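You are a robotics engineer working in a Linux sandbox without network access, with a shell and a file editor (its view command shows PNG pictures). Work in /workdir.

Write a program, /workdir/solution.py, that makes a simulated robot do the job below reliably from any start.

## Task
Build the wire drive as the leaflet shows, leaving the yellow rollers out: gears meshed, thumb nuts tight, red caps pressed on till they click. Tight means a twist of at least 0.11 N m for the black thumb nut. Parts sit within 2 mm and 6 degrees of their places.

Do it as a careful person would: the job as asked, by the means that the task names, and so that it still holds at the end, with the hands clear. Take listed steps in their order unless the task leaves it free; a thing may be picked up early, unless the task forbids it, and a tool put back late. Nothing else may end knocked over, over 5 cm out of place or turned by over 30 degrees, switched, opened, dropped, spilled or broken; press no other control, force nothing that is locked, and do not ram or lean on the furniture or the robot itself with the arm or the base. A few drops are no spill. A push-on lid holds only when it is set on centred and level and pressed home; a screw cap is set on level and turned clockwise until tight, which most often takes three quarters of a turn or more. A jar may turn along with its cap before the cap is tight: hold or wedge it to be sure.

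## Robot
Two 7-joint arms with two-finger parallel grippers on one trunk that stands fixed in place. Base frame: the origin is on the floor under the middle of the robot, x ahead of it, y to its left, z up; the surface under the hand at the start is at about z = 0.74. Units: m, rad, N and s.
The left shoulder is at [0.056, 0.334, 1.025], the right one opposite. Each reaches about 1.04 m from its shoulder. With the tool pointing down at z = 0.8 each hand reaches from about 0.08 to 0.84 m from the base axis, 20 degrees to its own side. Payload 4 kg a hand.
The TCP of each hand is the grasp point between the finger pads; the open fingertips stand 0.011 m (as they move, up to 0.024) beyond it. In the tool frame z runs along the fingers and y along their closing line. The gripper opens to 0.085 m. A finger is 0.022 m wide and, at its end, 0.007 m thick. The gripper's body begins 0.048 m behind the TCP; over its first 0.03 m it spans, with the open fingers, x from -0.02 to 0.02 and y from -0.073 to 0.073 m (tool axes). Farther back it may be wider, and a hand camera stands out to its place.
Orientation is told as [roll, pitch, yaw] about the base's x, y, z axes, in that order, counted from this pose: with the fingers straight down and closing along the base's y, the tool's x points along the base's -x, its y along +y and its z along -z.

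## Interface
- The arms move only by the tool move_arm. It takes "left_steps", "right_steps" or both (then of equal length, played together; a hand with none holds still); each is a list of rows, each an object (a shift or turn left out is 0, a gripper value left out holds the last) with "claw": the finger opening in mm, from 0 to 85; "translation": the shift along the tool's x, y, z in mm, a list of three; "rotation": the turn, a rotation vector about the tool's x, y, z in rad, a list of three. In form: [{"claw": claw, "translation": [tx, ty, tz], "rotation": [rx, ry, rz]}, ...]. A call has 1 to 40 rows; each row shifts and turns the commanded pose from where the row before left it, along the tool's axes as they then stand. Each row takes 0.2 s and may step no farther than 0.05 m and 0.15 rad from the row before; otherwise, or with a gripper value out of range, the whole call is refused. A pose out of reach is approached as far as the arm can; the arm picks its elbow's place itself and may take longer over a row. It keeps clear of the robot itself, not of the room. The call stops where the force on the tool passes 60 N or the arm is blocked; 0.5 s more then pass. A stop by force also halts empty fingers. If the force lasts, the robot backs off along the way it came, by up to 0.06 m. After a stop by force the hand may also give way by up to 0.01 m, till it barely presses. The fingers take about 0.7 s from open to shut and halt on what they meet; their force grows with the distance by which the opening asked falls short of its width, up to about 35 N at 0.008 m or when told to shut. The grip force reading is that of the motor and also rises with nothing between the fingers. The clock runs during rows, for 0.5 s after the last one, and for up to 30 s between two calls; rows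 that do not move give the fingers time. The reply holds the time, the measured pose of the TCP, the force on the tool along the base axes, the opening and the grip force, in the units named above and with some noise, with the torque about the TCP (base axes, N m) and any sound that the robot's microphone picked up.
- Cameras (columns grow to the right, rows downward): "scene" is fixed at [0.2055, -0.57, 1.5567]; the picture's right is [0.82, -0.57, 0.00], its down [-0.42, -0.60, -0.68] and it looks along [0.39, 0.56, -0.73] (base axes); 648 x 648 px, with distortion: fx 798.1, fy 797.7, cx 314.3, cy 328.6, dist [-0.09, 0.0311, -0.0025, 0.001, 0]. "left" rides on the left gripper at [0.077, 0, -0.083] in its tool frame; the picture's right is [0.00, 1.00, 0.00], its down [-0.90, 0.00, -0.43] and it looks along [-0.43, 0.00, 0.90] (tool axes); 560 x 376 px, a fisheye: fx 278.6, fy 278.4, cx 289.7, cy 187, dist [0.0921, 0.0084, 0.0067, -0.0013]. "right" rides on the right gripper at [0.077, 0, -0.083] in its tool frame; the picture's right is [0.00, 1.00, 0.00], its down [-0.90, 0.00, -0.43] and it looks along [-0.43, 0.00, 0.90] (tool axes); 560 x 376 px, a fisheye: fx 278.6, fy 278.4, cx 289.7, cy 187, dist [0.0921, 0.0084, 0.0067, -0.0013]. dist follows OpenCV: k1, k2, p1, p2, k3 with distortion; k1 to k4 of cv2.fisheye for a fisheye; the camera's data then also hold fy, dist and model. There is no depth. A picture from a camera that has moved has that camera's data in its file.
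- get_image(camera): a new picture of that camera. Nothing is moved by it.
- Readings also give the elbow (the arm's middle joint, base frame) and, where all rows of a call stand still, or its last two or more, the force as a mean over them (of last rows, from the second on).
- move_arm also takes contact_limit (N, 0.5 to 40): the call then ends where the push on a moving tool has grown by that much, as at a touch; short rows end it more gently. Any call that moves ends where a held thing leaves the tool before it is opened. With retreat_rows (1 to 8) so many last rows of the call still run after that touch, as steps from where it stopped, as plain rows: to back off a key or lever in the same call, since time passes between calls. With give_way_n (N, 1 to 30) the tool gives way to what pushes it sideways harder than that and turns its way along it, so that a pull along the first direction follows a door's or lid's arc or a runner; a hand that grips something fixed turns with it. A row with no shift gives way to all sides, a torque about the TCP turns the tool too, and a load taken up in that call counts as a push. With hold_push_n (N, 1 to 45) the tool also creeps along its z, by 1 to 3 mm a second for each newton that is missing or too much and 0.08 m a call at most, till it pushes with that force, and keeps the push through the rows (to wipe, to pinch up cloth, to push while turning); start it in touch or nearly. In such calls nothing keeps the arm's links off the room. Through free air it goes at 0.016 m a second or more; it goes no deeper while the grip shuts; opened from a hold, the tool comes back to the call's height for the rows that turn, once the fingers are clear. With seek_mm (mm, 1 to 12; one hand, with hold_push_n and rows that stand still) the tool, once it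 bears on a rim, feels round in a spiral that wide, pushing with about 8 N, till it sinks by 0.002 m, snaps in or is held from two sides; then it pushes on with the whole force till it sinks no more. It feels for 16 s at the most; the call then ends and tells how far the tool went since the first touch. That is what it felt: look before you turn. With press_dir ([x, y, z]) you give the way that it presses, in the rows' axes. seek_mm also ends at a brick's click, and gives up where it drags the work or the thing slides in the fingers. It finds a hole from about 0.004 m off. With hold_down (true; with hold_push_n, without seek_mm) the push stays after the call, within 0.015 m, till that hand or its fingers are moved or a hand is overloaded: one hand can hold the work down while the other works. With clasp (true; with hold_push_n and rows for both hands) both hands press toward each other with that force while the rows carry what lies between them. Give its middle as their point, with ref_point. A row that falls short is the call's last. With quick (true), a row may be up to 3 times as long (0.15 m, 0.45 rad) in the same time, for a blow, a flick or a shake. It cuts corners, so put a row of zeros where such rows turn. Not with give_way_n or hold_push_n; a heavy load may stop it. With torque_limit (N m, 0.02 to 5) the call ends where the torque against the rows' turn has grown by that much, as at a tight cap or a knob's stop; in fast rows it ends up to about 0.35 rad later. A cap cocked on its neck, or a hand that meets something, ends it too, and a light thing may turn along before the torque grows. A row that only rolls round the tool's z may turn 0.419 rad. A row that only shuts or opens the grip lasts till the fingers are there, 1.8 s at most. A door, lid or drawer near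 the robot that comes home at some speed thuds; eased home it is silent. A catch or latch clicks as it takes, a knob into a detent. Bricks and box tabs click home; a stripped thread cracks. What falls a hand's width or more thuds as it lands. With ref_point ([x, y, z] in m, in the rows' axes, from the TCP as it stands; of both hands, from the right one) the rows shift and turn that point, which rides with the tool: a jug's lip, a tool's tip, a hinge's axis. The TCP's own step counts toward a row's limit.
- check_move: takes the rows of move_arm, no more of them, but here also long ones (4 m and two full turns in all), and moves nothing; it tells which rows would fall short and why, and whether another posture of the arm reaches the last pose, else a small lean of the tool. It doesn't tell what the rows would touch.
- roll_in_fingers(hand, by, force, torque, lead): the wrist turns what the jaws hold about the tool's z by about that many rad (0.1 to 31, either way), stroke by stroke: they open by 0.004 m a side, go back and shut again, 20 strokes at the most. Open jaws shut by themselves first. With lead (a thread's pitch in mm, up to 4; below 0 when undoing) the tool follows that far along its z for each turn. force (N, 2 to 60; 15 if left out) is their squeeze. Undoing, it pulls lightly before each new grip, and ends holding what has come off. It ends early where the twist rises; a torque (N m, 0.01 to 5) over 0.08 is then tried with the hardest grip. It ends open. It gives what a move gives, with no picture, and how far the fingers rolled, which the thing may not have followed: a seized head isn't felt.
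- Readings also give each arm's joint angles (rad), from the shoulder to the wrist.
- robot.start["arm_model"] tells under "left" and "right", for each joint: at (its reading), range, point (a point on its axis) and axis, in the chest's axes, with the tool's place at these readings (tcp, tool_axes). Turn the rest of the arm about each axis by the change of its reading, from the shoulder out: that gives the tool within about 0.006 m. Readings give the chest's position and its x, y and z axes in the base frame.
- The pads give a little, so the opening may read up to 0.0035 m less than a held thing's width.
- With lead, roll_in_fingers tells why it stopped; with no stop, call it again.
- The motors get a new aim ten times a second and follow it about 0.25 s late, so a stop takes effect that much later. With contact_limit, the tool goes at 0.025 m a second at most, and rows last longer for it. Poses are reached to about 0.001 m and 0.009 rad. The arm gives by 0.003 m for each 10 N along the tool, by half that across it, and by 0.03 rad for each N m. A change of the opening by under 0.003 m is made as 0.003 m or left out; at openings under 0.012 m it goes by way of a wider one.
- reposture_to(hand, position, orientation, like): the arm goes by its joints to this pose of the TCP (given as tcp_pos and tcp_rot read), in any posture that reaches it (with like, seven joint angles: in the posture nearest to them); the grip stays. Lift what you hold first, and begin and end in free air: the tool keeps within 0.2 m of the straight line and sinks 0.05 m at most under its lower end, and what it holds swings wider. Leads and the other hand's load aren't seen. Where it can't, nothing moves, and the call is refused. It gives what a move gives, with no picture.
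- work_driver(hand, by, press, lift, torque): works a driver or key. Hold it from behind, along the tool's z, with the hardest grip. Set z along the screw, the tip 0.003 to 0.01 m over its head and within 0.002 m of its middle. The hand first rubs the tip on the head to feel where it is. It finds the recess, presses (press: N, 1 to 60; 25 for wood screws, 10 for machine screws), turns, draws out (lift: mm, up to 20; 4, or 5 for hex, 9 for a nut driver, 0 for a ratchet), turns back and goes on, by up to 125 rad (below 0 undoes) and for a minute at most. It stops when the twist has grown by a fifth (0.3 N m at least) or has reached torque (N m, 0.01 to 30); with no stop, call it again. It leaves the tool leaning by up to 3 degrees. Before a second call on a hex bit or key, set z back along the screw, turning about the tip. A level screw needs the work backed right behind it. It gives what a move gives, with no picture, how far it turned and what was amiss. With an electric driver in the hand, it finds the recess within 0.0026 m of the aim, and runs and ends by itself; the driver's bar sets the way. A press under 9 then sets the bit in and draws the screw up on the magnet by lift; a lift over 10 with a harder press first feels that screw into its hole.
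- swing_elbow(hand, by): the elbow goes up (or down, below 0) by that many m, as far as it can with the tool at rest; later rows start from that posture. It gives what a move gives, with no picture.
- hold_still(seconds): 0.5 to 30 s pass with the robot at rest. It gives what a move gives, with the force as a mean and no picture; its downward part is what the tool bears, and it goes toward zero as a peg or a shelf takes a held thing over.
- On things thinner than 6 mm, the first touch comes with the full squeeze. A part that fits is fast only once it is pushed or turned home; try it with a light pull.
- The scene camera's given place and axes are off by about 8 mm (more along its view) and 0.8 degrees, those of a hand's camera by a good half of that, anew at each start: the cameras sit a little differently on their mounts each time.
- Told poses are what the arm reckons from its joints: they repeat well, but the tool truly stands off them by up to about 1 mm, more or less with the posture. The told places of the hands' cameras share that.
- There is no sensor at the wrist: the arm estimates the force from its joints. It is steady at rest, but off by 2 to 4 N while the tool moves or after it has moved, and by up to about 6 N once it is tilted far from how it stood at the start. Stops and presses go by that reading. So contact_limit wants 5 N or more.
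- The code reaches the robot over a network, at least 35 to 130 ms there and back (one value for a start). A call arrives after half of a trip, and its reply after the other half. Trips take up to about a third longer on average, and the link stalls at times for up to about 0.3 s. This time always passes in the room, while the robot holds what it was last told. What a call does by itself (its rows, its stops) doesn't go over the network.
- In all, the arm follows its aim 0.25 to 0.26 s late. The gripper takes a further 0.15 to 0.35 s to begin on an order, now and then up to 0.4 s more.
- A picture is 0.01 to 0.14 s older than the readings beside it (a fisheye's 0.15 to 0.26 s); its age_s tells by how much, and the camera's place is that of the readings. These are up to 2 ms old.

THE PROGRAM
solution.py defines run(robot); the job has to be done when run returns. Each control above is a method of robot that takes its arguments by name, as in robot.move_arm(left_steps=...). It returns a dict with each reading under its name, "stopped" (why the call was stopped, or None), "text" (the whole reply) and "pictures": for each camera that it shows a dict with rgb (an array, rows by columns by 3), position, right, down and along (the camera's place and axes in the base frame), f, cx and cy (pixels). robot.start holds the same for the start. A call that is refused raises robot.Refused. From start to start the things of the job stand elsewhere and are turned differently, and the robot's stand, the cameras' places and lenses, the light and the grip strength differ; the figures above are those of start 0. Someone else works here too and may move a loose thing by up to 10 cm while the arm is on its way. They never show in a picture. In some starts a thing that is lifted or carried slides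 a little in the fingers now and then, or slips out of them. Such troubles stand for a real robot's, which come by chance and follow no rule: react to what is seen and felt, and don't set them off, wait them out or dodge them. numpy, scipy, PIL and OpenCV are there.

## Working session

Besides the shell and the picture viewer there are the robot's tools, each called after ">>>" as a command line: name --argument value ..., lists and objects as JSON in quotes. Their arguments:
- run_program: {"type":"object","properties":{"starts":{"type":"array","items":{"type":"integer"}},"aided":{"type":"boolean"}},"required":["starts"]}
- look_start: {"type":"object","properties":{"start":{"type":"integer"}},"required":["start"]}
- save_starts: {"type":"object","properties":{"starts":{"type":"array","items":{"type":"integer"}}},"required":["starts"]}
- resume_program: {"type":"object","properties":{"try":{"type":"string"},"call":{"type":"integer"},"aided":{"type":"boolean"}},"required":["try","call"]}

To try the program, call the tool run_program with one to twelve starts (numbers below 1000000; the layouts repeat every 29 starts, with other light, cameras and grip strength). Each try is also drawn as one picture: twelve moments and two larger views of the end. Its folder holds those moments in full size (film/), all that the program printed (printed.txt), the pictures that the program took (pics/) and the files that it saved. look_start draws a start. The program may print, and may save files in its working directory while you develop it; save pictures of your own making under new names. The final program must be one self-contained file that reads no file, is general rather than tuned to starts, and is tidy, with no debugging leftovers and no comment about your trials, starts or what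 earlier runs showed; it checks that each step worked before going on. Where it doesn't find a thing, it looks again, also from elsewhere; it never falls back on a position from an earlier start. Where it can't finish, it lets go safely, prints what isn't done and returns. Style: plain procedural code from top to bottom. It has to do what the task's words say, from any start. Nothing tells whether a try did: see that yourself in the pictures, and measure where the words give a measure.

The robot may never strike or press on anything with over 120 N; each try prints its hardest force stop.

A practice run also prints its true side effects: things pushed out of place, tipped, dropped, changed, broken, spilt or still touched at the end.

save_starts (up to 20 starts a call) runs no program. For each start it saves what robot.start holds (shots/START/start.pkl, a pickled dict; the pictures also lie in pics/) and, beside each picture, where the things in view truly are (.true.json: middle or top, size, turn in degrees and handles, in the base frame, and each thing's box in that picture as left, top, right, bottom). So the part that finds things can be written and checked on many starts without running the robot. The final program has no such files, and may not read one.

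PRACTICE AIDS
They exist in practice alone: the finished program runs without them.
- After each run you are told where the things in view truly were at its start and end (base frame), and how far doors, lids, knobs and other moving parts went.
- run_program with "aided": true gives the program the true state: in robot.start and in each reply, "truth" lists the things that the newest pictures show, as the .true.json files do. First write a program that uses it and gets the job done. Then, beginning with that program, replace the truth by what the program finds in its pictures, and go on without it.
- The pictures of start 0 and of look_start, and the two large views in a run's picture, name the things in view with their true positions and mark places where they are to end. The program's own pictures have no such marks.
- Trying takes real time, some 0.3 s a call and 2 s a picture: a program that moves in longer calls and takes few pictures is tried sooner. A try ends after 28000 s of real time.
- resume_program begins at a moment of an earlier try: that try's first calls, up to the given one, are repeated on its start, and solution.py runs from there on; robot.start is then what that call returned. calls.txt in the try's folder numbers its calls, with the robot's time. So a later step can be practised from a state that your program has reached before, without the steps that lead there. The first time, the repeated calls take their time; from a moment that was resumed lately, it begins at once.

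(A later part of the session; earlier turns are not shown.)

```bash
cd /workdir && cat src/60_handle.py src/30_parts.py
```

```text
# ---------------------------------------------------------------- picking up and setting down

def lower(bot, hand, pose, pace=0.003, limit=8, **options):
    """Goes to the pose slowly and stops at a touch. Returns how far above it the hand is then."""
    move(bot, hand, pose, pace=pace, contact_limit=limit, **options)
    return measured(bot, hand)[0][2] - pose[2]


def holding(bot, held):
    slipped = "left the tool" in (bot.read["stopped"] or "")
    return not slipped and bot.read[held.hand + "_grip_width"] > held.width - 0.0045


def look_at_grip(bot, hand, pieces=()):
    """A view in which the edges of a part count up to the pads that hold it."""
    view = look(bot, hand)
    return changed(view, hidden=cover(view, own_hand(view)[2:] + list(pieces), 2))


def hover(bot, grasp, gap):
    """Brings the fingers this far over the way in. Returns the view from there, or None if they don't get there."""
    hand, front = grasp.hand, drawn_back(grasp.pose, grasp.entry)
    if not get_to(bot, hand, front, claw=grasp.opening):
        return None
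    if lower(bot, hand, raised(front, gap), pace=0.005, limit=12, rest=2) > 0.003:
        dbg("blocked above")  #DBG
        return None
    return look(bot, hand)


def aim(bot, grasp):
    """Looks closely at the part from over it. Returns it as seen, or None if it isn't right."""
    hand, part, name = grasp.hand, grasp.part, grasp.part.name
    expected = changed(part)
    view = hover(bot, grasp, 0.04 - KINDS[name].grip)
    if view:
        notice(bot, hand, view)
        seen = pin_down(masked(view, fixture(bot, hand)), expected, table_of(bot, hand))
        dbg("aim", name, part.name, seen.position * 1000, (seen.position - expected.position) * 1000, "yaw", turn_of(seen.axes), "fit", seen.fit, "score", seen.score, part.votes)  #DBG
        if part.name == name and agreement(seen) > 1.02:
            bot.parts = [other for other in bot.parts if apart(other.position, seen.position) > radius_of(seen)]
            bot.parts.append(part)
            part.position, part.axes = seen.position, seen.axes
            return seen
    notice(bot, hand, look_down_at(bot, hand, expected.position))
    return None


def close_on(bot, grasp, too_wide):
    """Lowers the fingers round the part and shuts them. True if they have met about its width."""
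    hand, front = grasp.hand, drawn_back(grasp.pose, grasp.entry)
    lower(bot, hand, at_height(front, bot.arm[hand].pose[2] - 0.003))
    gap = lower(bot, hand, front)
    dbg("down err", (measured(bot, hand)[0] - front[:3]) * 1000)  #DBG
    if gap > 0.0015 or grasp.entry and not move(bot, hand, grasp.pose, pace=0.003, contact_limit=10):
        dbg("blocked")  #DBG
        return False
    if -0.0035 < set_claw(bot, hand, grasp.width - 0.009) - grasp.width < too_wide:
        return True
    dbg("bad width", bot.read[hand + "_grip_width"])  #DBG
    set_claw(bot, hand, grasp.opening)
    return False


def lift(bot, grasp, part, end_lean):
    """Takes the gripped part up. Returns how it lies in the hand, or None if it isn't held."""
    hand = grasp.hand
    position, axes = measured(bot, hand)
    top = max(piece[:, 2].max() for piece in fixture(bot, hand))
    under = position[2] - np.vstack(body(part))[:, 2].min() if end_lean == grasp.pose[4] else 0.045
    held = SimpleNamespace(hand=hand, name=part.name, offset=(part.position - position) @ axes, axes=axes.T @ part.axes,
                           width=grasp.width, lean=end_lean, height=top - bot.table + under + 0.014)
    bot.held = held
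    if grasp.entry or not on_mat(bot, part):
        lower(bot, hand, raised(drawn_back(grasp.pose, grasp.entry), 0.005 if grasp.entry else 0.025), limit=15)
        if holding(bot, held) and bot.read["stopped"]:
            dbg("stuck")  #DBG
            let_go(bot, held, grasp.opening - grasp.width)
            return None
    if holding(bot, held):
        rise(bot, hand, held.height)
    return held if holding(bot, held) else lost(bot, held)


def pick_up(bot, grasp):
    """Takes a part that stands on the mat. Returns how it lies in the hand, or None if it isn't held."""
    hand, part = grasp.hand, grasp.part
    yaw, lean = grasp.pose[3:]
    part.failures.append((hand, yaw))
    seen = aim(bot, grasp)
    if seen is None:
        return None
    if part.name == "guide":
        yaw += wrap(turn_of(seen.axes) - yaw, np.pi / 2)
    final = best_grasp(hand, surroundings(bot, hand, but=part), upright_grasps(seen, [yaw], PICK_SPARE, [lean]))
    as_planned = final and final.width == grasp.width and abs(yaw - grasp.pose[3]) <= 0.3
    if not as_planned or final.free < min(grasp.free - 0.0005, 0.002):
        dbg("replan", final and final.free, grasp.free, yaw - grasp.pose[3])  #DBG
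        return None
    if not close_on(bot, final, 0.0015):
        return None
    gripped = refine([look_at_grip(bot, hand, fixture(bot, hand))], seen, 0.001 * np.eye(3)[:2], [0.04 * UP])
    dbg("held", bot.read[hand + "_grip_width"], "shift", (gripped.position - seen.position) * 1000, "twist", wrap(turn_of(gripped.axes) - turn_of(seen.axes)), "fit", gripped.fit)  #DBG
    take_off_list(bot, part)
    return lift(bot, final, gripped, lean)


def in_fingers(bot, held):
    """Looks how the held part lies now: it may have slid along the fingers or swung about their closing line."""
    view = look_at_grip(bot, held.hand)
    maps, (position, axes) = edge_maps(view), measured(bot, held.hand)
    guesses = []
    for swing in np.arange(-0.5, 0.51, 0.125):
        for slide in np.arange(-0.002, 0.0101, 0.001):
            guess = SimpleNamespace(name=held.name, position=position + axes @ (held.offset + slide * UP),
                                    axes=axes @ turn_y(swing) @ held.axes)
            guesses.append(changed(guess, score=edge_scores(view, maps, *edges_of(view, guess), 1).max()))
    guesses.sort(key=lambda guess: -guess.score)
    shifts, turns = (axes * [0.0004, 0.0004, 0.0015]).T, 0.05 * axes.T[1:]
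    return max((refine([view], guess, shifts, turns) for guess in guesses[:4]), key=lambda part: part.fit + part.score)


def lost(bot, held):
    """Lets a part that has slipped from the fingers come to rest, and notes where it fell."""
    print(f"The {held.name} slipped out of the fingers.")
    bot.held, bot.stray = None, measured(bot, held.hand)[0]
    bot.read = bot.robot.hold_still(seconds=2)


def carry(bot, held, pose):
    """Takes the held part over this pose, just high enough to clear the fixture. False if it was lost on the way."""
    for _ in range(2):
        arrived = travel(bot, held.hand, pose, held.height)
        if not holding(bot, held):
            lost(bot, held)
            return False
        if arrived:
            return True
        park(bot, held.hand)
    raise Trouble(f"the arm can't get to where the {held.name} is to go")


def let_go(bot, held, spare):
    set_claw(bot, held.hand, max(held.width, bot.read[held.hand + "_grip_width"]) + spare)
    bot.held = None


def set_down(bot, held, step):
    """Puts the held part on a free spot of the mat, as nearly upright as it can be turned."""
    hand = held.hand
    pose = plan_set_down(bot, held, step)
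    dbg("set down", pose)  #DBG
    if not carry(bot, held, pose):
        return
    for gap, pace, limit in [(0.012, 0.005, 12), (-0.001, 0.002, 8)]:
        lower(bot, hand, raised(pose, gap), pace, limit)
        dbg("set down gap", (measured(bot, hand)[0][2] - pose[2]) * 1000)  #DBG
        if not holding(bot, held):
            return lost(bot, held)
    let_go(bot, held, 0.016)
    bot.stray = pose[:3] + tool_axes(pose) @ held.offset
    rise(bot, hand)
# ---------------------------------------------------------------- finding the parts

def colour_of(view, window, inside):
    red, yellow = view.red[window][inside], view.yellow[window][inside]
    if np.percentile(red, 70) > max(0.6, np.percentile(yellow, 80) + 0.2):
        return "red"
    if np.percentile(yellow, 80) > 0.3:
        return "brass"
    return "blue" if np.percentile(yellow, 20) < -0.42 and np.percentile(red, 30) < 0.08 else "grey"


def hub_contrast(view, position):
    """How much brighter a gear's hub at about this place would be than its bore."""
    tops = position + MM * np.stack([*np.mgrid[-3:3.1:0.5, -3:3.1:0.5].reshape(2, -1), np.full(169, 10)], 1)
    ring, bore = [np.log(sample(view.rgb, project(view, tops[:, None] + drum((radius, 0))[::2])).mean(2) + 10)
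                  for radius in (6.8, 3)]
    return (np.percentile(ring, 20, axis=1) - np.median(bore, axis=1)).max()


def stances(name):
    """The ways in which a part may rest on the table."""
    return [turn_z(yaw) for yaw in np.arange(0, np.pi, 0.26 if name == "guide" else 4)]


def stencil(view, name, position, axes, corner, size):
    """The pixels that a part would fill, in a square of this size."""
    def filled(piece):
        mask = np.zeros((size, size), np.uint8)
        outline = cv2.convexHull(np.int32(16 * (project(view, piece @ axes.T + position) - corner)))
        return cv2.fillConvexPoly(mask, outline, 1, shift=4) > 0

    inside = np.any([filled(piece) for piece in KINDS[name].body], 0)
    return inside & ~np.all([filled(rim) for rim in KINDS[name].bore], 0) if KINDS[name].bore else inside


def match_stencil(view, name, axes, pixel, table):
    """Slides a part's outline about near the pixel. Returns the part at the best place, with its score."""
    z = table - min((piece @ axes[2]).min() for piece in KINDS[name].body)
    position = on_level(view, pixel, z)
    scale = view.focal[0] / np.linalg.norm(position - view.eye)
    half, slide, band = int(0.03 * scale) + 4, int(0.009 * scale) + 2, int(0.003 * scale) + 1
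    corner = np.round(pixel).astype(int) - half
    inside = stencil(view, name, position, axes, corner, 2 * half + 1)
    outside = (widened(inside, band) > 0) & ~inside
    patch = np.stack(np.meshgrid(*(corner[:, None] - slide + np.arange(2 * (half + slide) + 1))), -1)
    known = np.float32(sample(view.hidden, patch, 1) == 0)
    solid = sample(view.solid, patch) * known
    known_in, known_out = mean_under(known, inside), mean_under(known, outside)
    score = (mean_under(solid, inside) / np.maximum(known_in, 0.85)
             - mean_under(solid, outside) / np.maximum(known_out, 0.05))
    row, column = np.unravel_index(score.argmax(), score.shape)
    position = on_level(view, pixel + [column - slide, row - slide], z)
    bonus = 0.15 * min(hub_contrast(view, position), 1) - 0.12 if name == "gear" else 0
    if name == "black roller" and np.median(sample(view.yellow, project(view, position + drum((13.7, 6))))) > 0.12:
        name = "yellow roller"
    return SimpleNamespace(name=name, position=position, axes=axes, score=score[row, column] + bonus,
                           clarity=MM * scale * min(known_in[row, column], known_out[row, column]) ** 3)


def blobs(view, table):
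    """The pixel and the colour of each thing of about a part's size on the table."""
    mask = without_gaps((view.solid > 0.5) & (view.hidden == 0))
    for outline in cv2.findContours(mask, cv2.RETR_LIST, cv2.CHAIN_APPROX_SIMPLE)[0]:
        if cv2.contourArea(outline) < 2500:
            cv2.drawContours(mask, [outline], 0, 1, -1)
    depth = cv2.distanceTransform(mask, cv2.DIST_L2, 5)
    peaks = np.argwhere((depth >= cv2.dilate(depth, np.ones((9, 9), np.uint8))) & (depth > 3))
    tried = []
    for row, column in sorted(peaks, key=lambda peak: -depth[tuple(peak)]):
        pixel, radius = np.array([column, row], float), depth[row, column]
        ray = on_level(view, pixel, table) - view.eye
        distance = np.linalg.norm(ray)
        if (distance > 0.55 or -ray[2] < 0.45 * distance or not 0.0035 < radius * distance / view.focal[0] < 0.026
                or any(np.linalg.norm(pixel - other) < 1.2 * wide for other, wide in tried)):
            continue
        tried.append((pixel, radius))
        window = tuple(slice(max(middle - int(radius), 0), middle + int(radius) + 1) for middle in (row, column))
        yield pixel, colour_of(view, window, mask[window] > 0)


def detect(view, table):
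    """The parts that stand on the table in this view."""
    found = [match_stencil(view, name, axes, pixel, table) for pixel, colour in blobs(view, table)
             for name in KINDS if KINDS[name].colour == colour for axes in stances(name)]
    parts = []
    for part in sorted(found, key=lambda part: -part.score):
        if part.score > 0.5 and all(np.linalg.norm((part.position - other.position)[:2]) > 0.022 for other in parts):
            parts.append(part)
    return parts


def gear_teeth(z):
    """The edges of a gear's flanks on the face at this height. One tooth points along x."""
    share = np.array([0.2, 0.5, 0.8])
    flank = 15.64 + 4.08 * share + 0.5j * (2.74 - 1.83 * share + 3.2 * share * (1 - share))
    slope = 4.08 + 0.5j * (3.2 * (1 - 2 * share) - 1.83)
    turns = np.exp(2j * np.pi * np.arange(18) / 18)[:, None]
    at = (turns * np.r_[flank, flank.conj(), 19.85]).ravel()
    way = (turns * np.r_[-slope, slope.conj(), 1j]).ravel()
    points, ways = [np.stack([flat.real, flat.imag, 0 * flat.real], 1) for flat in (at, way)]
    return MM * points + z * UP, unit(ways)


def ribs(radius, heights):
    """Lines along the axis, evenly spaced round it."""
    angles, z = np.meshgrid(2 * np.pi * np.arange(18) / 18, heights)
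    points = MM * np.stack([radius * np.cos(angles), radius * np.sin(angles), z], -1).reshape(-1, 3)
    return points, np.tile(UP, (len(points), 1))


def part_edges(name, eye):
    """The edges of a part that show from the eye, both in the part's frame: points, and the way along each."""
    shape = KINDS[name]
    slant = eye[2] / np.linalg.norm(eye)
    pieces = shape.body + (shape.top if slant > 0.2 else shape.foot if slant < -0.2 else [])
    edges = [contour(piece, eye, 0.0012) for piece in pieces]
    if name == "gear":
        faces = [gear_teeth(-0.002), gear_teeth(-0.01)]
        if abs(slant) > 0.6:
            edges[0] = faces[int(slant < 0)]
        else:
            edges[:1] = [(points[::2], ways[::2]) for points, ways in faces] + [ribs(19.85, np.arange(-9, -2, 1.5))]
    if name == "thumb nut" and abs(slant) < 0.6:
        points, ways = ribs(11.75, np.arange(-10, 10, 4))
        in_front = points @ unit(eye * [1, 1, 0]) > 0.005
        edges.append((points[in_front], ways[in_front]))
    points, ways = [np.vstack(column) for column in zip(*edges)]
    if name == "gear":
        path = points[:, None] + unit(eye - points)[:, None] * np.arange(0.002, 0.035, 0.0015)[:, None]
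        radius, z = np.linalg.norm(path[..., :2], axis=2), path[..., 2]
        in_wheel, in_hub = (abs(z + 0.006) < 0.0039) & (radius < 0.0185), (abs(z - 0.004) < 0.0059) & (radius < 0.009)
        in_sight = ~(in_wheel | in_hub).any(1)
        points, ways = points[in_sight], ways[in_sight]
    return points, ways


def refine(views, part, shifts, turns, reaches=(3, 2, 1.5, 1.5)):
    """Fits a part's edges to the views; it may shift and turn along these vectors. Adds the share that fits."""
    def pose_of(values):
        return part.position + values[:len(shifts)] @ shifts, turn_by(values[len(shifts):] @ turns) @ part.axes

    def camera_of(values, k):
        position, axes = pose_of(values)
        return (views[k].eye - position) @ axes, axes.T @ views[k].axes

    count = len(shifts) + len(turns)
    values, support = fit_edges(views, lambda eye: part_edges(part.name, eye), camera_of,
                                np.zeros(count), np.ones(count), reaches)
    position, axes = pose_of(values)
    return changed(part, position=position, axes=axes, fit=support.prod(1).sum() / max(support[:, 0].sum(), 1))


def edges_of(view, part):
    points, ways = part_edges(part.name, (view.eye - part.position) @ part.axes)
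    return points @ part.axes.T + part.position, ways @ part.axes.T


def agreement(part):
    """How well a fitted part agrees with the views, by the share of its edges that fit and by their strength."""
    return part.fit + 2 * part.score


def pin_down(view, part, table, within=0.014):
    """The exact place and turn of a part that stands on the table near where it is thought to be."""
    part = changed(part, position=np.array([*part.position[:2], table + KINDS[part.name].height / 2]))
    maps, pixel = edge_maps(view), project(view, part.position)
    reach = int(within * view.focal[0] / np.linalg.norm(part.position - view.eye))
    period = KINDS[part.name].period
    guesses = []
    for twist in np.arange(0, period, min(period / 4, 0.13)) if period else [0.0]:
        guess = changed(part, axes=turn_z(twist))
        scores = edge_scores(view, maps, *edges_of(view, guess), reach)
        peaks = np.argwhere(scores >= cv2.dilate(scores, np.ones((5, 5), np.uint8)))
        guesses += [changed(guess, position=on_level(view, pixel + peak[::-1] - reach, part.position[2]),
                            score=scores[tuple(peak)]) for peak in peaks]
    guesses.sort(key=lambda guess: -guess.score)
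    return max((refine([view], guess, 0.002 * np.eye(3)[:2], [0.1 * UP]) for guess in guesses[:4]),
               key=lambda fitted: fitted.fit + fitted.score)
```

```bash
cd /workdir && cat src/40_survey.py src/10_motion.py; cat t_hard.py; cat mkexp.py; cat exp/rec.py; cat exp/force.py
```

```text
# ---------------------------------------------------------------- knowing what lies where

CELL = 0.004
GRID = np.stack(np.broadcast_arrays(np.arange(0.0, 1.1, CELL)[:, None], np.arange(-0.8, 0.8, CELL), 0.0), -1)


def look(bot, hand):
    picture = bot.robot.get_image(camera=hand)["pictures"][hand]
    return make_view(picture, bot.read[hand + "_tcp_pos"], bot.read[hand + "_grip_width"], bot.arm[hand].mount)


def view_pose(hand, target, winding, lean, distance):
    """The pose from which the camera has the target in plain sight, ahead of the fingers."""
    pose = np.array([0.0, 0.0, 0.0, yaw_at(hand, target, winding), lean])
    pose[:3] = target - tool_axes(pose) @ (distance * np.array([-0.243, 0.0, 0.97]) + CAMERA_IN_TOOL)
    return within_reach(hand, pose)


def look_from(bot, hand, pose):
    get_to(bot, hand, pose, claw=0.085, rest=2)
    return look(bot, hand)


def table_of(bot, hand):
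    """Each arm has its own reckoning of where the plate and the table are."""
    return bot.arm[hand].plate[2] - PLATE_HEIGHT


def body(part):
    return placed(KINDS[part.name].body, part.position, part.axes)


def radius_of(part):
    return np.linalg.norm((np.vstack(body(part)) - part.position)[:, :2], axis=1).max()


def apart(one, other):
    return np.linalg.norm((one - other)[..., :2], axis=-1)


def on_mat(bot, part):
    return np.vstack(body(part))[:, 2].min() < bot.table + 0.004


def fixture(bot, hand):
    """The plate and all that belongs on it so far."""
    plate = bot.arm[hand].plate
    pieces = [PLATE] + UNDER_PLATE + ON_PLATE + [piece for part in bot.built for piece in body(part)]
    return placed(pieces, plate[:3], turn_z(plate[3]))


def forget(bot, part):
    bot.parts = [other for other in bot.parts if other is not part]


def take_off_list(bot, part):
    """Notes that the mat is bare where this part stood."""
    bot.bare |= apart(GRID, part.position) < radius_of(part) + 0.012
    forget(bot, part)


def notice(bot, hand, view):
    """Brings the list of loose parts and the map of the bare mat up to date."""
    view = masked(view, fixture(bot, hand))
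    bare = cv2.erode(np.uint8((view.solid < 0.3) & (view.hidden == 0)), np.ones((3, 3), np.uint8))
    bot.bare |= sample(bare, project(view, GRID + UP * table_of(bot, hand))) > 0
    for part in bot.parts:
        if sample(bare, project(view, part.position + drum((400 * KINDS[part.name].width, 0)))).mean() > 0.7:
            forget(bot, part)
    for seen in detect(view, table_of(bot, hand)):
        same = [part for part in bot.parts
                if apart(part.position, seen.position) < 0.75 * (radius_of(part) + radius_of(seen))]
        for part in same:
            forget(bot, part)
        part = max(same, key=lambda known: max(known.votes.values()), default=changed(seen, votes={}, failures=[]))
        weight = seen.clarity ** 2 * (seen.score - 0.4) * (5 if seen.name == "yellow roller" else 1)
        part.votes[seen.name] = part.votes.get(seen.name, 0) + weight
        part.name = max(part.votes, key=part.votes.get)
        if seen.clarity >= min(part.clarity, 0.7):
            part.position, part.axes, part.clarity = seen.position, seen.axes, seen.clarity
        bot.parts.append(part)


def lookouts(bot, hand):
    """Poses high over this arm's half of the table, the likeliest first."""
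    places = [(0.42, 0.2, 0.0), (0.62, 0.24, -0.25), (0.55, 0.05, 0.0), (0.36, 0.34, 0.0), (0.58, 0.34, -0.1),
              (0.36, 0.02, 0.0), (0.68, 0.1, -0.3)]
    return [np.array([x, y * SIDE[hand], bot.table + SURVEY_HEIGHT, yaw_at(hand, (x, y * SIDE[hand]), 0.3), lean])
            for x, y, lean in places]


def find_plate(bot, hand):
    """Looks over the table till the plate is found. Returns it, and the views that were taken."""
    views = []
    for count, pose in enumerate(lookouts(bot, hand)):
        views.append(look_from(bot, hand, pose))
        if count > 0:
            score, plate = max(map(spot_plate, views[-2:]), key=lambda found: found[0])
            if score > 0.2:
                views.append(look_from(bot, hand, view_pose(hand, plate[:3], 0.4, 0.0, 0.26)))
                score, plate = spot_plate(views[-1])
                if score > 0.65:
                    return plate, views
    raise Trouble("the fixture plate was not found")


def survey(bot, hand):
    """Finds the plate, learns how this hand's camera is mounted, and notes the parts that lie about."""
    arm = bot.arm[hand]
    for _ in range(3):
        plate, views = find_plate(bot, hand)
        close = [look_from(bot, hand, view_pose(hand, plate[:3], *how))
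                 for how in [(0.5, 0, 0.17), (0.5, -0.5, 0.17), (1.4, 0, 0.17), (1.9, -0.45, 0.17),
                             (2.5, 0, 0.17), (3.4, 0, 0.17), (3.4, 0.45, 0.2)]]
        plate, mount = max(spot_plate(close[0]), (0.5, plate), key=lambda found: found[0])[1], arm.mount
        for count, reaches in [(1, (12, 6, 3)), (3, (12, 6, 3)), (len(close), (10, 5, 2, 1.5, 1.5))]:
            plate, mount, support = calibrate(close[:count], plate, mount, reaches)
        dbg("cal", hand, plate * 1000, (mount - arm.mount) * 1000, support)  #DBG
        if support > 0.6:
            break
    else:
        raise Trouble("the fixture plate could not be measured")
    arm.plate, arm.mount, bot.table = plate, mount, plate[2] - PLATE_HEIGHT
    for view in views + close:
        view.eye, view.axes = camera(view, mount)
        notice(bot, hand, view)
    centre = plate[:3] + turn_z(plate[3]) @ (PINION + 0.004 * UP)
    bot.pinion_tooth = tooth_phase(masked(close[0]), centre, 0.0165, 16) - plate[3]
    dbg("pinion", np.degrees(bot.pinion_tooth))  #DBG


def candidates(bot, name):
    """The loose parts of this kind that are still needed, the surest first."""
    needed = sum(step[0] == name for step in STEPS[len(bot.built):])
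    parts = [part for part in bot.parts if part.name == name and len(part.failures) < 6]
    return sorted(parts, key=lambda part: -part.votes[name] / (1 + len(part.failures)))[:needed]


def look_everywhere(bot):
    """Yields views from all over the table, then from each side of the plate, with the hand that took each."""
    for round_plate in (False, True):
        for hand in sorted(HANDS, key=lambda hand: hand != bot.busy):
            poses = [view_pose(hand, bot.arm[hand].plate[:3] + [x, y * SIDE[hand], 0.0], winding, 0.0, 0.24)
                     for x, y, winding in [(-0.1, 0, 0.4), (0, 0.12, 2.0), (0.12, 0, 3.4), (0.15, 0.15, 3.2)]]
            for pose in poses if round_plate else lookouts(bot, hand):
                yield hand, look_from(bot, hand, pose)


def search(bot, name):
    """Looks about till a part of this kind is seen standing on the table. False if there is none."""
    for hand, view in look_everywhere(bot):
        notice(bot, hand, view)
        if candidates(bot, name):
            return True
    return False


def look_down_at(bot, hand, point):
    """A wide view of the mat all round this point."""
    winding = np.clip(SIDE[hand] * (bot.arm[hand].pose[3] - azimuth(hand, bot.arm[hand].pose)), 0.3, 4.5)
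    return look_from(bot, hand, view_pose(hand, np.array([*point[:2], bot.table]), winding, 0.0, 0.27))
# ---------------------------------------------------------------- moving the arms
# A pose is [x, y, z, yaw, lean] of the TCP. The yaw is not wrapped, so that it also tells
# how far the wrist is wound up. The lean turns the tool about the closing line of its fingers.

def tool_axes(pose):
    return turn_z(pose[3]) @ turn_y(pose[4]) @ DOWN


def raised(pose, by):
    return pose + np.array([0.0, 0.0, by, 0.0, 0.0])


def at_height(pose, z):
    return raised(pose, z - pose[2])


def drawn_back(pose, by):
    """The pose shifted on the level, against the way in which fingers with a positive lean point."""
    return pose + by * np.array([np.cos(pose[3]), np.sin(pose[3]), 0.0, 0.0, 0.0])


def shoulder(hand):
    return np.array([0.06, 0.33 * SIDE[hand], 1.025])


def azimuth(hand, point):
    return np.arctan2(point[1] - shoulder(hand)[1], point[0] - shoulder(hand)[0])


def yaw_at(hand, point, winding):
    """The yaw at which the wrist is wound by this much away from the end of its last joint."""
    return azimuth(hand, point) + SIDE[hand] * winding


def shoulder_to_wrist(hand, pose):
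    return pose[:3] - tool_axes(pose)[:, 2] * WRIST_TO_TCP - shoulder(hand)


def stretch(hand, pose):
    return np.linalg.norm(shoulder_to_wrist(hand, pose))


def too_far(hand, pose):
    """True if the arm is too short for the pose, or its wrist can't bend enough with the elbow up."""
    line, length = unit(shoulder_to_wrist(hand, pose)), stretch(hand, pose)
    dip = np.arccos(np.clip((length ** 2 + FOREARM ** 2 - UPPER_ARM ** 2) / (2 * length * FOREARM), -1, 1))
    forearm = line * np.cos(dip) - unit(UP - line * line[2]) * np.sin(dip)
    return length > REACH or forearm @ tool_axes(pose)[:, 2] < np.cos(WRIST_BEND)


def within_reach(hand, pose):
    """The pose, drawn in toward the shoulder as far as is needed."""
    pose = np.array(pose, float)
    while too_far(hand, pose) and np.linalg.norm(pose[:2] - shoulder(hand)[:2]) > 0.2:
        away = pose[:2] - shoulder(hand)[:2]
        pose[:2] -= 0.002 * away / np.linalg.norm(away)
    return pose


def measured(bot, hand):
    axes = Rotation.from_euler("xyz", bot.read[hand + "_tcp_rot"]).as_matrix() @ DOWN
    return np.array(bot.read[hand + "_tcp_pos"], float), axes


def follow_reading(bot, hand, share):
    """Draws the program's copy of the commanded pose toward the measured one."""
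    arm = bot.arm[hand]
    position, axes = measured(bot, hand)
    arm.position = arm.position + share * (position - arm.position)
    arm.axes = arm.axes @ Rotation.from_rotvec(share * Rotation.from_matrix(arm.axes.T @ axes).as_rotvec()).as_matrix()
    if share == 1:
        _, lean, yaw = bot.read[hand + "_tcp_rot"]
        arm.pose = np.array([*position, arm.pose[3] + wrap(yaw - arm.pose[3]), lean])


def play(bot, hand, rows, **options):
    """Has the arm go through these rows, and listens for a cap's click."""
    bot.read = bot.robot.move_arm(**{hand + "_steps": rows}, **options)
    bot.fast |= "snap" in str(bot.read.get("heard"))


def is_there(bot, hand):
    position, axes = measured(bot, hand)
    return np.linalg.norm(position - bot.arm[hand].position) < 0.004 and abs(axes - bot.arm[hand].axes).max() < 0.05


def move(bot, hand, *goals, pace=0.04, claw=None, rest=0, **options):
    """Goes through the poses in straight lines. True if the last one was reached."""
    arm = bot.arm[hand]
    rows = []
    for goal in goals:
        goal, start = np.array(goal, float), arm.pose
        askew = Rotation.from_matrix(tool_axes(start).T @ arm.axes).as_rotvec()
        steps = max(np.linalg.norm((goal - start)[:3]) / pace,
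                    (np.linalg.norm((goal - start)[3:]) + np.linalg.norm(askew)) / 0.135)
        for share in np.linspace(0, 1, int(np.ceil(max(steps, 1) - 1e-6)) + 1)[1:]:
            pose = start + share * (goal - start)
            axes = tool_axes(pose) @ turn_by((1 - share) * askew)
            rows.append({"translation": (1000 * (pose[:3] - arm.position) @ arm.axes).tolist(),
                         "rotation": Rotation.from_matrix(arm.axes.T @ axes).as_rotvec().tolist()})
            arm.position, arm.axes = pose[:3], axes
        arm.pose = goal
    rows += [STILL] * rest
    if claw is not None:
        rows[0]["claw"] = 1000 * claw
    for first in range(0, len(rows), 40):
        play(bot, hand, rows[first:first + 40], **options)
        if bot.read["stopped"]:
            break
    if not bot.read["stopped"] and not is_there(bot, hand):
        play(bot, hand, [STILL] * 3)
    arrived = not bot.read["stopped"] and is_there(bot, hand)
    follow_reading(bot, hand, 0.4 if arrived else 1)
    return arrived


def set_claw(bot, hand, opening):
    play(bot, hand, [{"claw": 1000 * max(opening, 0.0)}])
    return bot.read[hand + "_grip_width"]


def rise(bot, hand, height=TRAVEL_HEIGHT):
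    """Takes the hand straight up to this height over the table, unless it is higher already."""
    pose, z = bot.arm[hand].pose, bot.table + height
    return pose[2] > z - 0.002 or move(bot, hand, at_height(pose, z), pace=0.02)


def park(bot, hand):
    """Takes the arm to its resting place, elbow up and a little out, and the wrist unwound."""
    arm = bot.arm[hand]
    rise(bot, hand)
    if arm.pose[2] < bot.table + SURVEY_HEIGHT:
        move(bot, hand, within_reach(hand, at_height(arm.pose, bot.table + SURVEY_HEIGHT)))
    arm.pose = np.array([0.34, 0.39 * SIDE[hand], 1.02, SIDE[hand], 0.0])
    bot.read = bot.robot.reposture_to(hand=hand, position=arm.pose[:3].tolist(), orientation=[0.0, 0.0, SIDE[hand]],
                                      like=[-0.55, 0.15, -0.5, 1.95, 0.1, 1.1, 2.2])
    follow_reading(bot, hand, 1)
    arm.parked = True


def travel(bot, hand, pose, height=TRAVEL_HEIGHT, **options):
    """Goes to the pose, or to this height over it, with the other arm out of the way."""
    if bot.busy != hand and not bot.arm[bot.busy].parked:
        park(bot, bot.busy)
    bot.busy, bot.arm[hand].parked = hand, False
    if not rise(bot, hand, height):
        return False
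    start, goal = bot.arm[hand].pose, within_reach(hand, at_height(pose, max(pose[2], bot.table + height)))
    swings_wide = abs(goal[3] - start[3]) > 1.2 and max(abs(start[4]), abs(goal[4])) > 0.3
    corners = [start, *(end * [1, 1, 1, 1, 0] for end in (start, goal) if swings_wide), goal]
    way = [within_reach(hand, point) for first, last in zip(corners, corners[1:])
           for point in np.linspace(first, last, 2 + int(abs(last[3] - first[3]) / 0.4))[1:]]
    return move(bot, hand, *way, **options)


def get_to(bot, hand, pose, **options):
    """Travels with an empty hand. If it falls short without meeting anything, it tries again from its resting place."""
    if travel(bot, hand, pose, **options):
        return True
    dbg("travel failed", pose, bot.arm[hand].pose, bot.read[hand + "_joint angles"], bot.read["stopped"])  #DBG
    met_something = bool(bot.read["stopped"])
    park(bot, hand)
    return not met_something and travel(bot, hand, pose, **options)
from lib import *
def case(run,vs,name,mode,c=None):
    bot=RB(run,vs[-1]);bot.failures=[];hand=bot.busy
    plate=bot.arm[hand].plate
    if mode=='mat':
        views=[masked(RV(run,i),fixture(bot,hand)[:1]) for i in vs]
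        p=locate(views,name,spots_round(np.array([*c,table_of(bot,hand)]),(-14,-14,4),(15,15,23)))
    else:
        views=[masked(RV(run,i)) for i in vs]
        p=locate(views,name,spots_round(plate[:3]+turn_z(plate[3])@c,(-8,-8,-8),(8,8,8)))
    p.seen_by=hand
    print(name,(p.position-plate[:3])@turn_z(plate[3])*1000,'tilt',np.degrees(tilt_of(p)),p.fit,p.score,'tucked',tucked_in(bot,hand,p))
    ims=[]
    for k in range(3):
        t=time.time();g=plan_rescue(bot,p,[drags,drags,stray_grasps][k])
        print('  ',g.hand,g.pose,'entry',g.entry,"w %.1f free %.1f cost %.1f"%(g.width*1000,g.free*1000,g.cost),'rel',(g.pose[:3]+tool_axes(g.pose)[:,2]*fingertip(g.width)-g.part.position)@tool_axes(g.pose)*1000,'%.1fs'%(time.time()-t))
        bot.failures.append((g.hand,g.pose[3]))
        if k==0: ims=np.hstack([crop(v,p.position,60,1.6,pieces=placed(fingers(g.opening)[:2],g.pose[:3],tool_axes(g.pose)),pts=edges_of(v,p)[0]) for v in views])
    return ims
a=case('028_start19',range(198,203),'cap','plate',np.array([.026,-.004,.012]))
b=case('028_start11',range(103,108),'black roller','mat',[.585,-.107])
cv2.imwrite('v/hard.png',np.vstack([a,b]))
"""usage: mkexp.py run view_index body.py  -> solution.py that restores the state of that view and runs body(bot)"""
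import sys,pickle,glob,os,numpy as np,base64,zlib
run,i,body=sys.argv[1],int(sys.argv[2]),sys.argv[3]
d=pickle.load(open(f'/workdir/runs/{run}/log.pkl','rb'));l=d['views'][i]
tooth=[float(x.split()[-1]) for x in open(f'/workdir/runs/{run}/dbg.txt') if ' pinion ' in x][-1]
state=dict(cal=d['cal'],bare=d['bare'],built=l['built'],parts=l['parts'],held=l['held'],hand=l['hand'],tooth=np.radians(tooth))
src=f'''
import base64, zlib
_STATE = pickle.loads(zlib.decompress(base64.b64decode({base64.b64encode(zlib.compress(pickle.dumps(state)))!r})))
def _run(robot):
    arms = {{hand: SimpleNamespace(position=np.zeros(3), axes=DOWN, pose=np.zeros(5), plate=_STATE['cal'][hand][0], mount=_STATE['cal'][hand][1], parked=False) for hand in HANDS}}
    bot = SimpleNamespace(robot=robot, read=robot.start, arm=arms, table=arms['right'].plate[2] - PLATE_HEIGHT, busy=_STATE['hand'], held=_STATE['held'] and SimpleNamespace(**_STATE['held']),
                          parts=[SimpleNamespace(**p) for p in _STATE['parts']], built=[SimpleNamespace(**p) for p in _STATE['built']], bare=_STATE['bare'], pinion_tooth=_STATE['tooth'],
                          stray=None, fast=False, failures=[])
    dev_start(bot)
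    dbg(' pinion', np.degrees(bot.pinion_tooth))
    for hand in HANDS:
        arms[hand].pose[3] = yaw_at(hand, robot.start[hand + '_tcp_pos'], 2.5)
        follow_reading(bot, hand, 1)
    experiment(bot)
'''+open(body).read()
open('/workdir/exp_tmp.py','w').write(src)
os.system('python3 /workdir/build.py dev /workdir/exp_tmp.py')

def experiment(bot):
    bot.held = None
    bot.stray = bot.arm[bot.busy].plate[:3].copy()
    try:
        install(bot, STEPS[len(bot.built)])
        print('installed')
    except Trouble as t: print(t)
    clear_away(bot)
# test harness: lets go of parts on the way, to exercise the recovery
_fit, _rng, _dropped = fit, None, set()
def fit(bot, held, step):
    global _rng
    _rng = _rng or np.random.default_rng(int(bot.robot.start['pictures']['scene']['rgb'].sum()))
    if step in _dropped or _rng.random() > P_DROP.get(step[0], .3):
        _dropped.add(step)
        return _fit(bot, held, step)
    _dropped.add(step)
    hand = held.hand; arm = bot.arm[hand]
    place = plan_place(bot, hand, step)
    pose = at_height(carrying_pose(held, place.part.position, place.pose[3]), bot.table + held.height)
    way = unit((pose - arm.pose) * [1, 1, 0, 0, 0])
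    d = _rng.uniform(0.01, D_MAX)
    move(bot, hand, pose - way * (d + .04))
    rows = [{'translation': (1000 * s * way[:3] @ arm.axes).tolist()} for s in (.04, min(d, .04))] + [{}] * 3
    rows[1]['claw'] = 1000 * held.width + 4
    bot.read = bot.robot.move_arm(**{hand + '_steps': rows})
    follow_reading(bot, hand, 1)
    dbg('FORCED', step, d * 1000)
    lost(bot, held)
_recover = recover
def recover(bot, step):
    n = len(_DEV.views)
    _recover(bot, step)
_find = find_stray
def find_stray(bot, name):
    part = _find(bot, name)
    near = [(np.linalg.norm(t['centre'] - part.position), t) for l in _DEV.views[-5:] for t in l['truth'] or [] if name.split()[0] in t['name'] and name.split()[-1] in t['name']]
    p = bot.arm[part.seen_by].plate
    line = '%s at %s tilt %.0f' % (name, np.round((part.position - p[:3]) @ turn_z(p[3]) * 1000).astype(int), np.degrees(tilt_of(part)))
    if near:
        d, t = min(near, key=lambda x: x[0]); line += ' (true %d, off %.1f)' % (t['tilt'], d * 1000)
    print(' ', line); dbg('FOUND', line)
    return part
P_DROP = {'gear': .35, 'blue roller': .4, 'black roller': .4, 'guide': .9, 'thumb nut': .6, 'cap': .6}
D_MAX = .12
```

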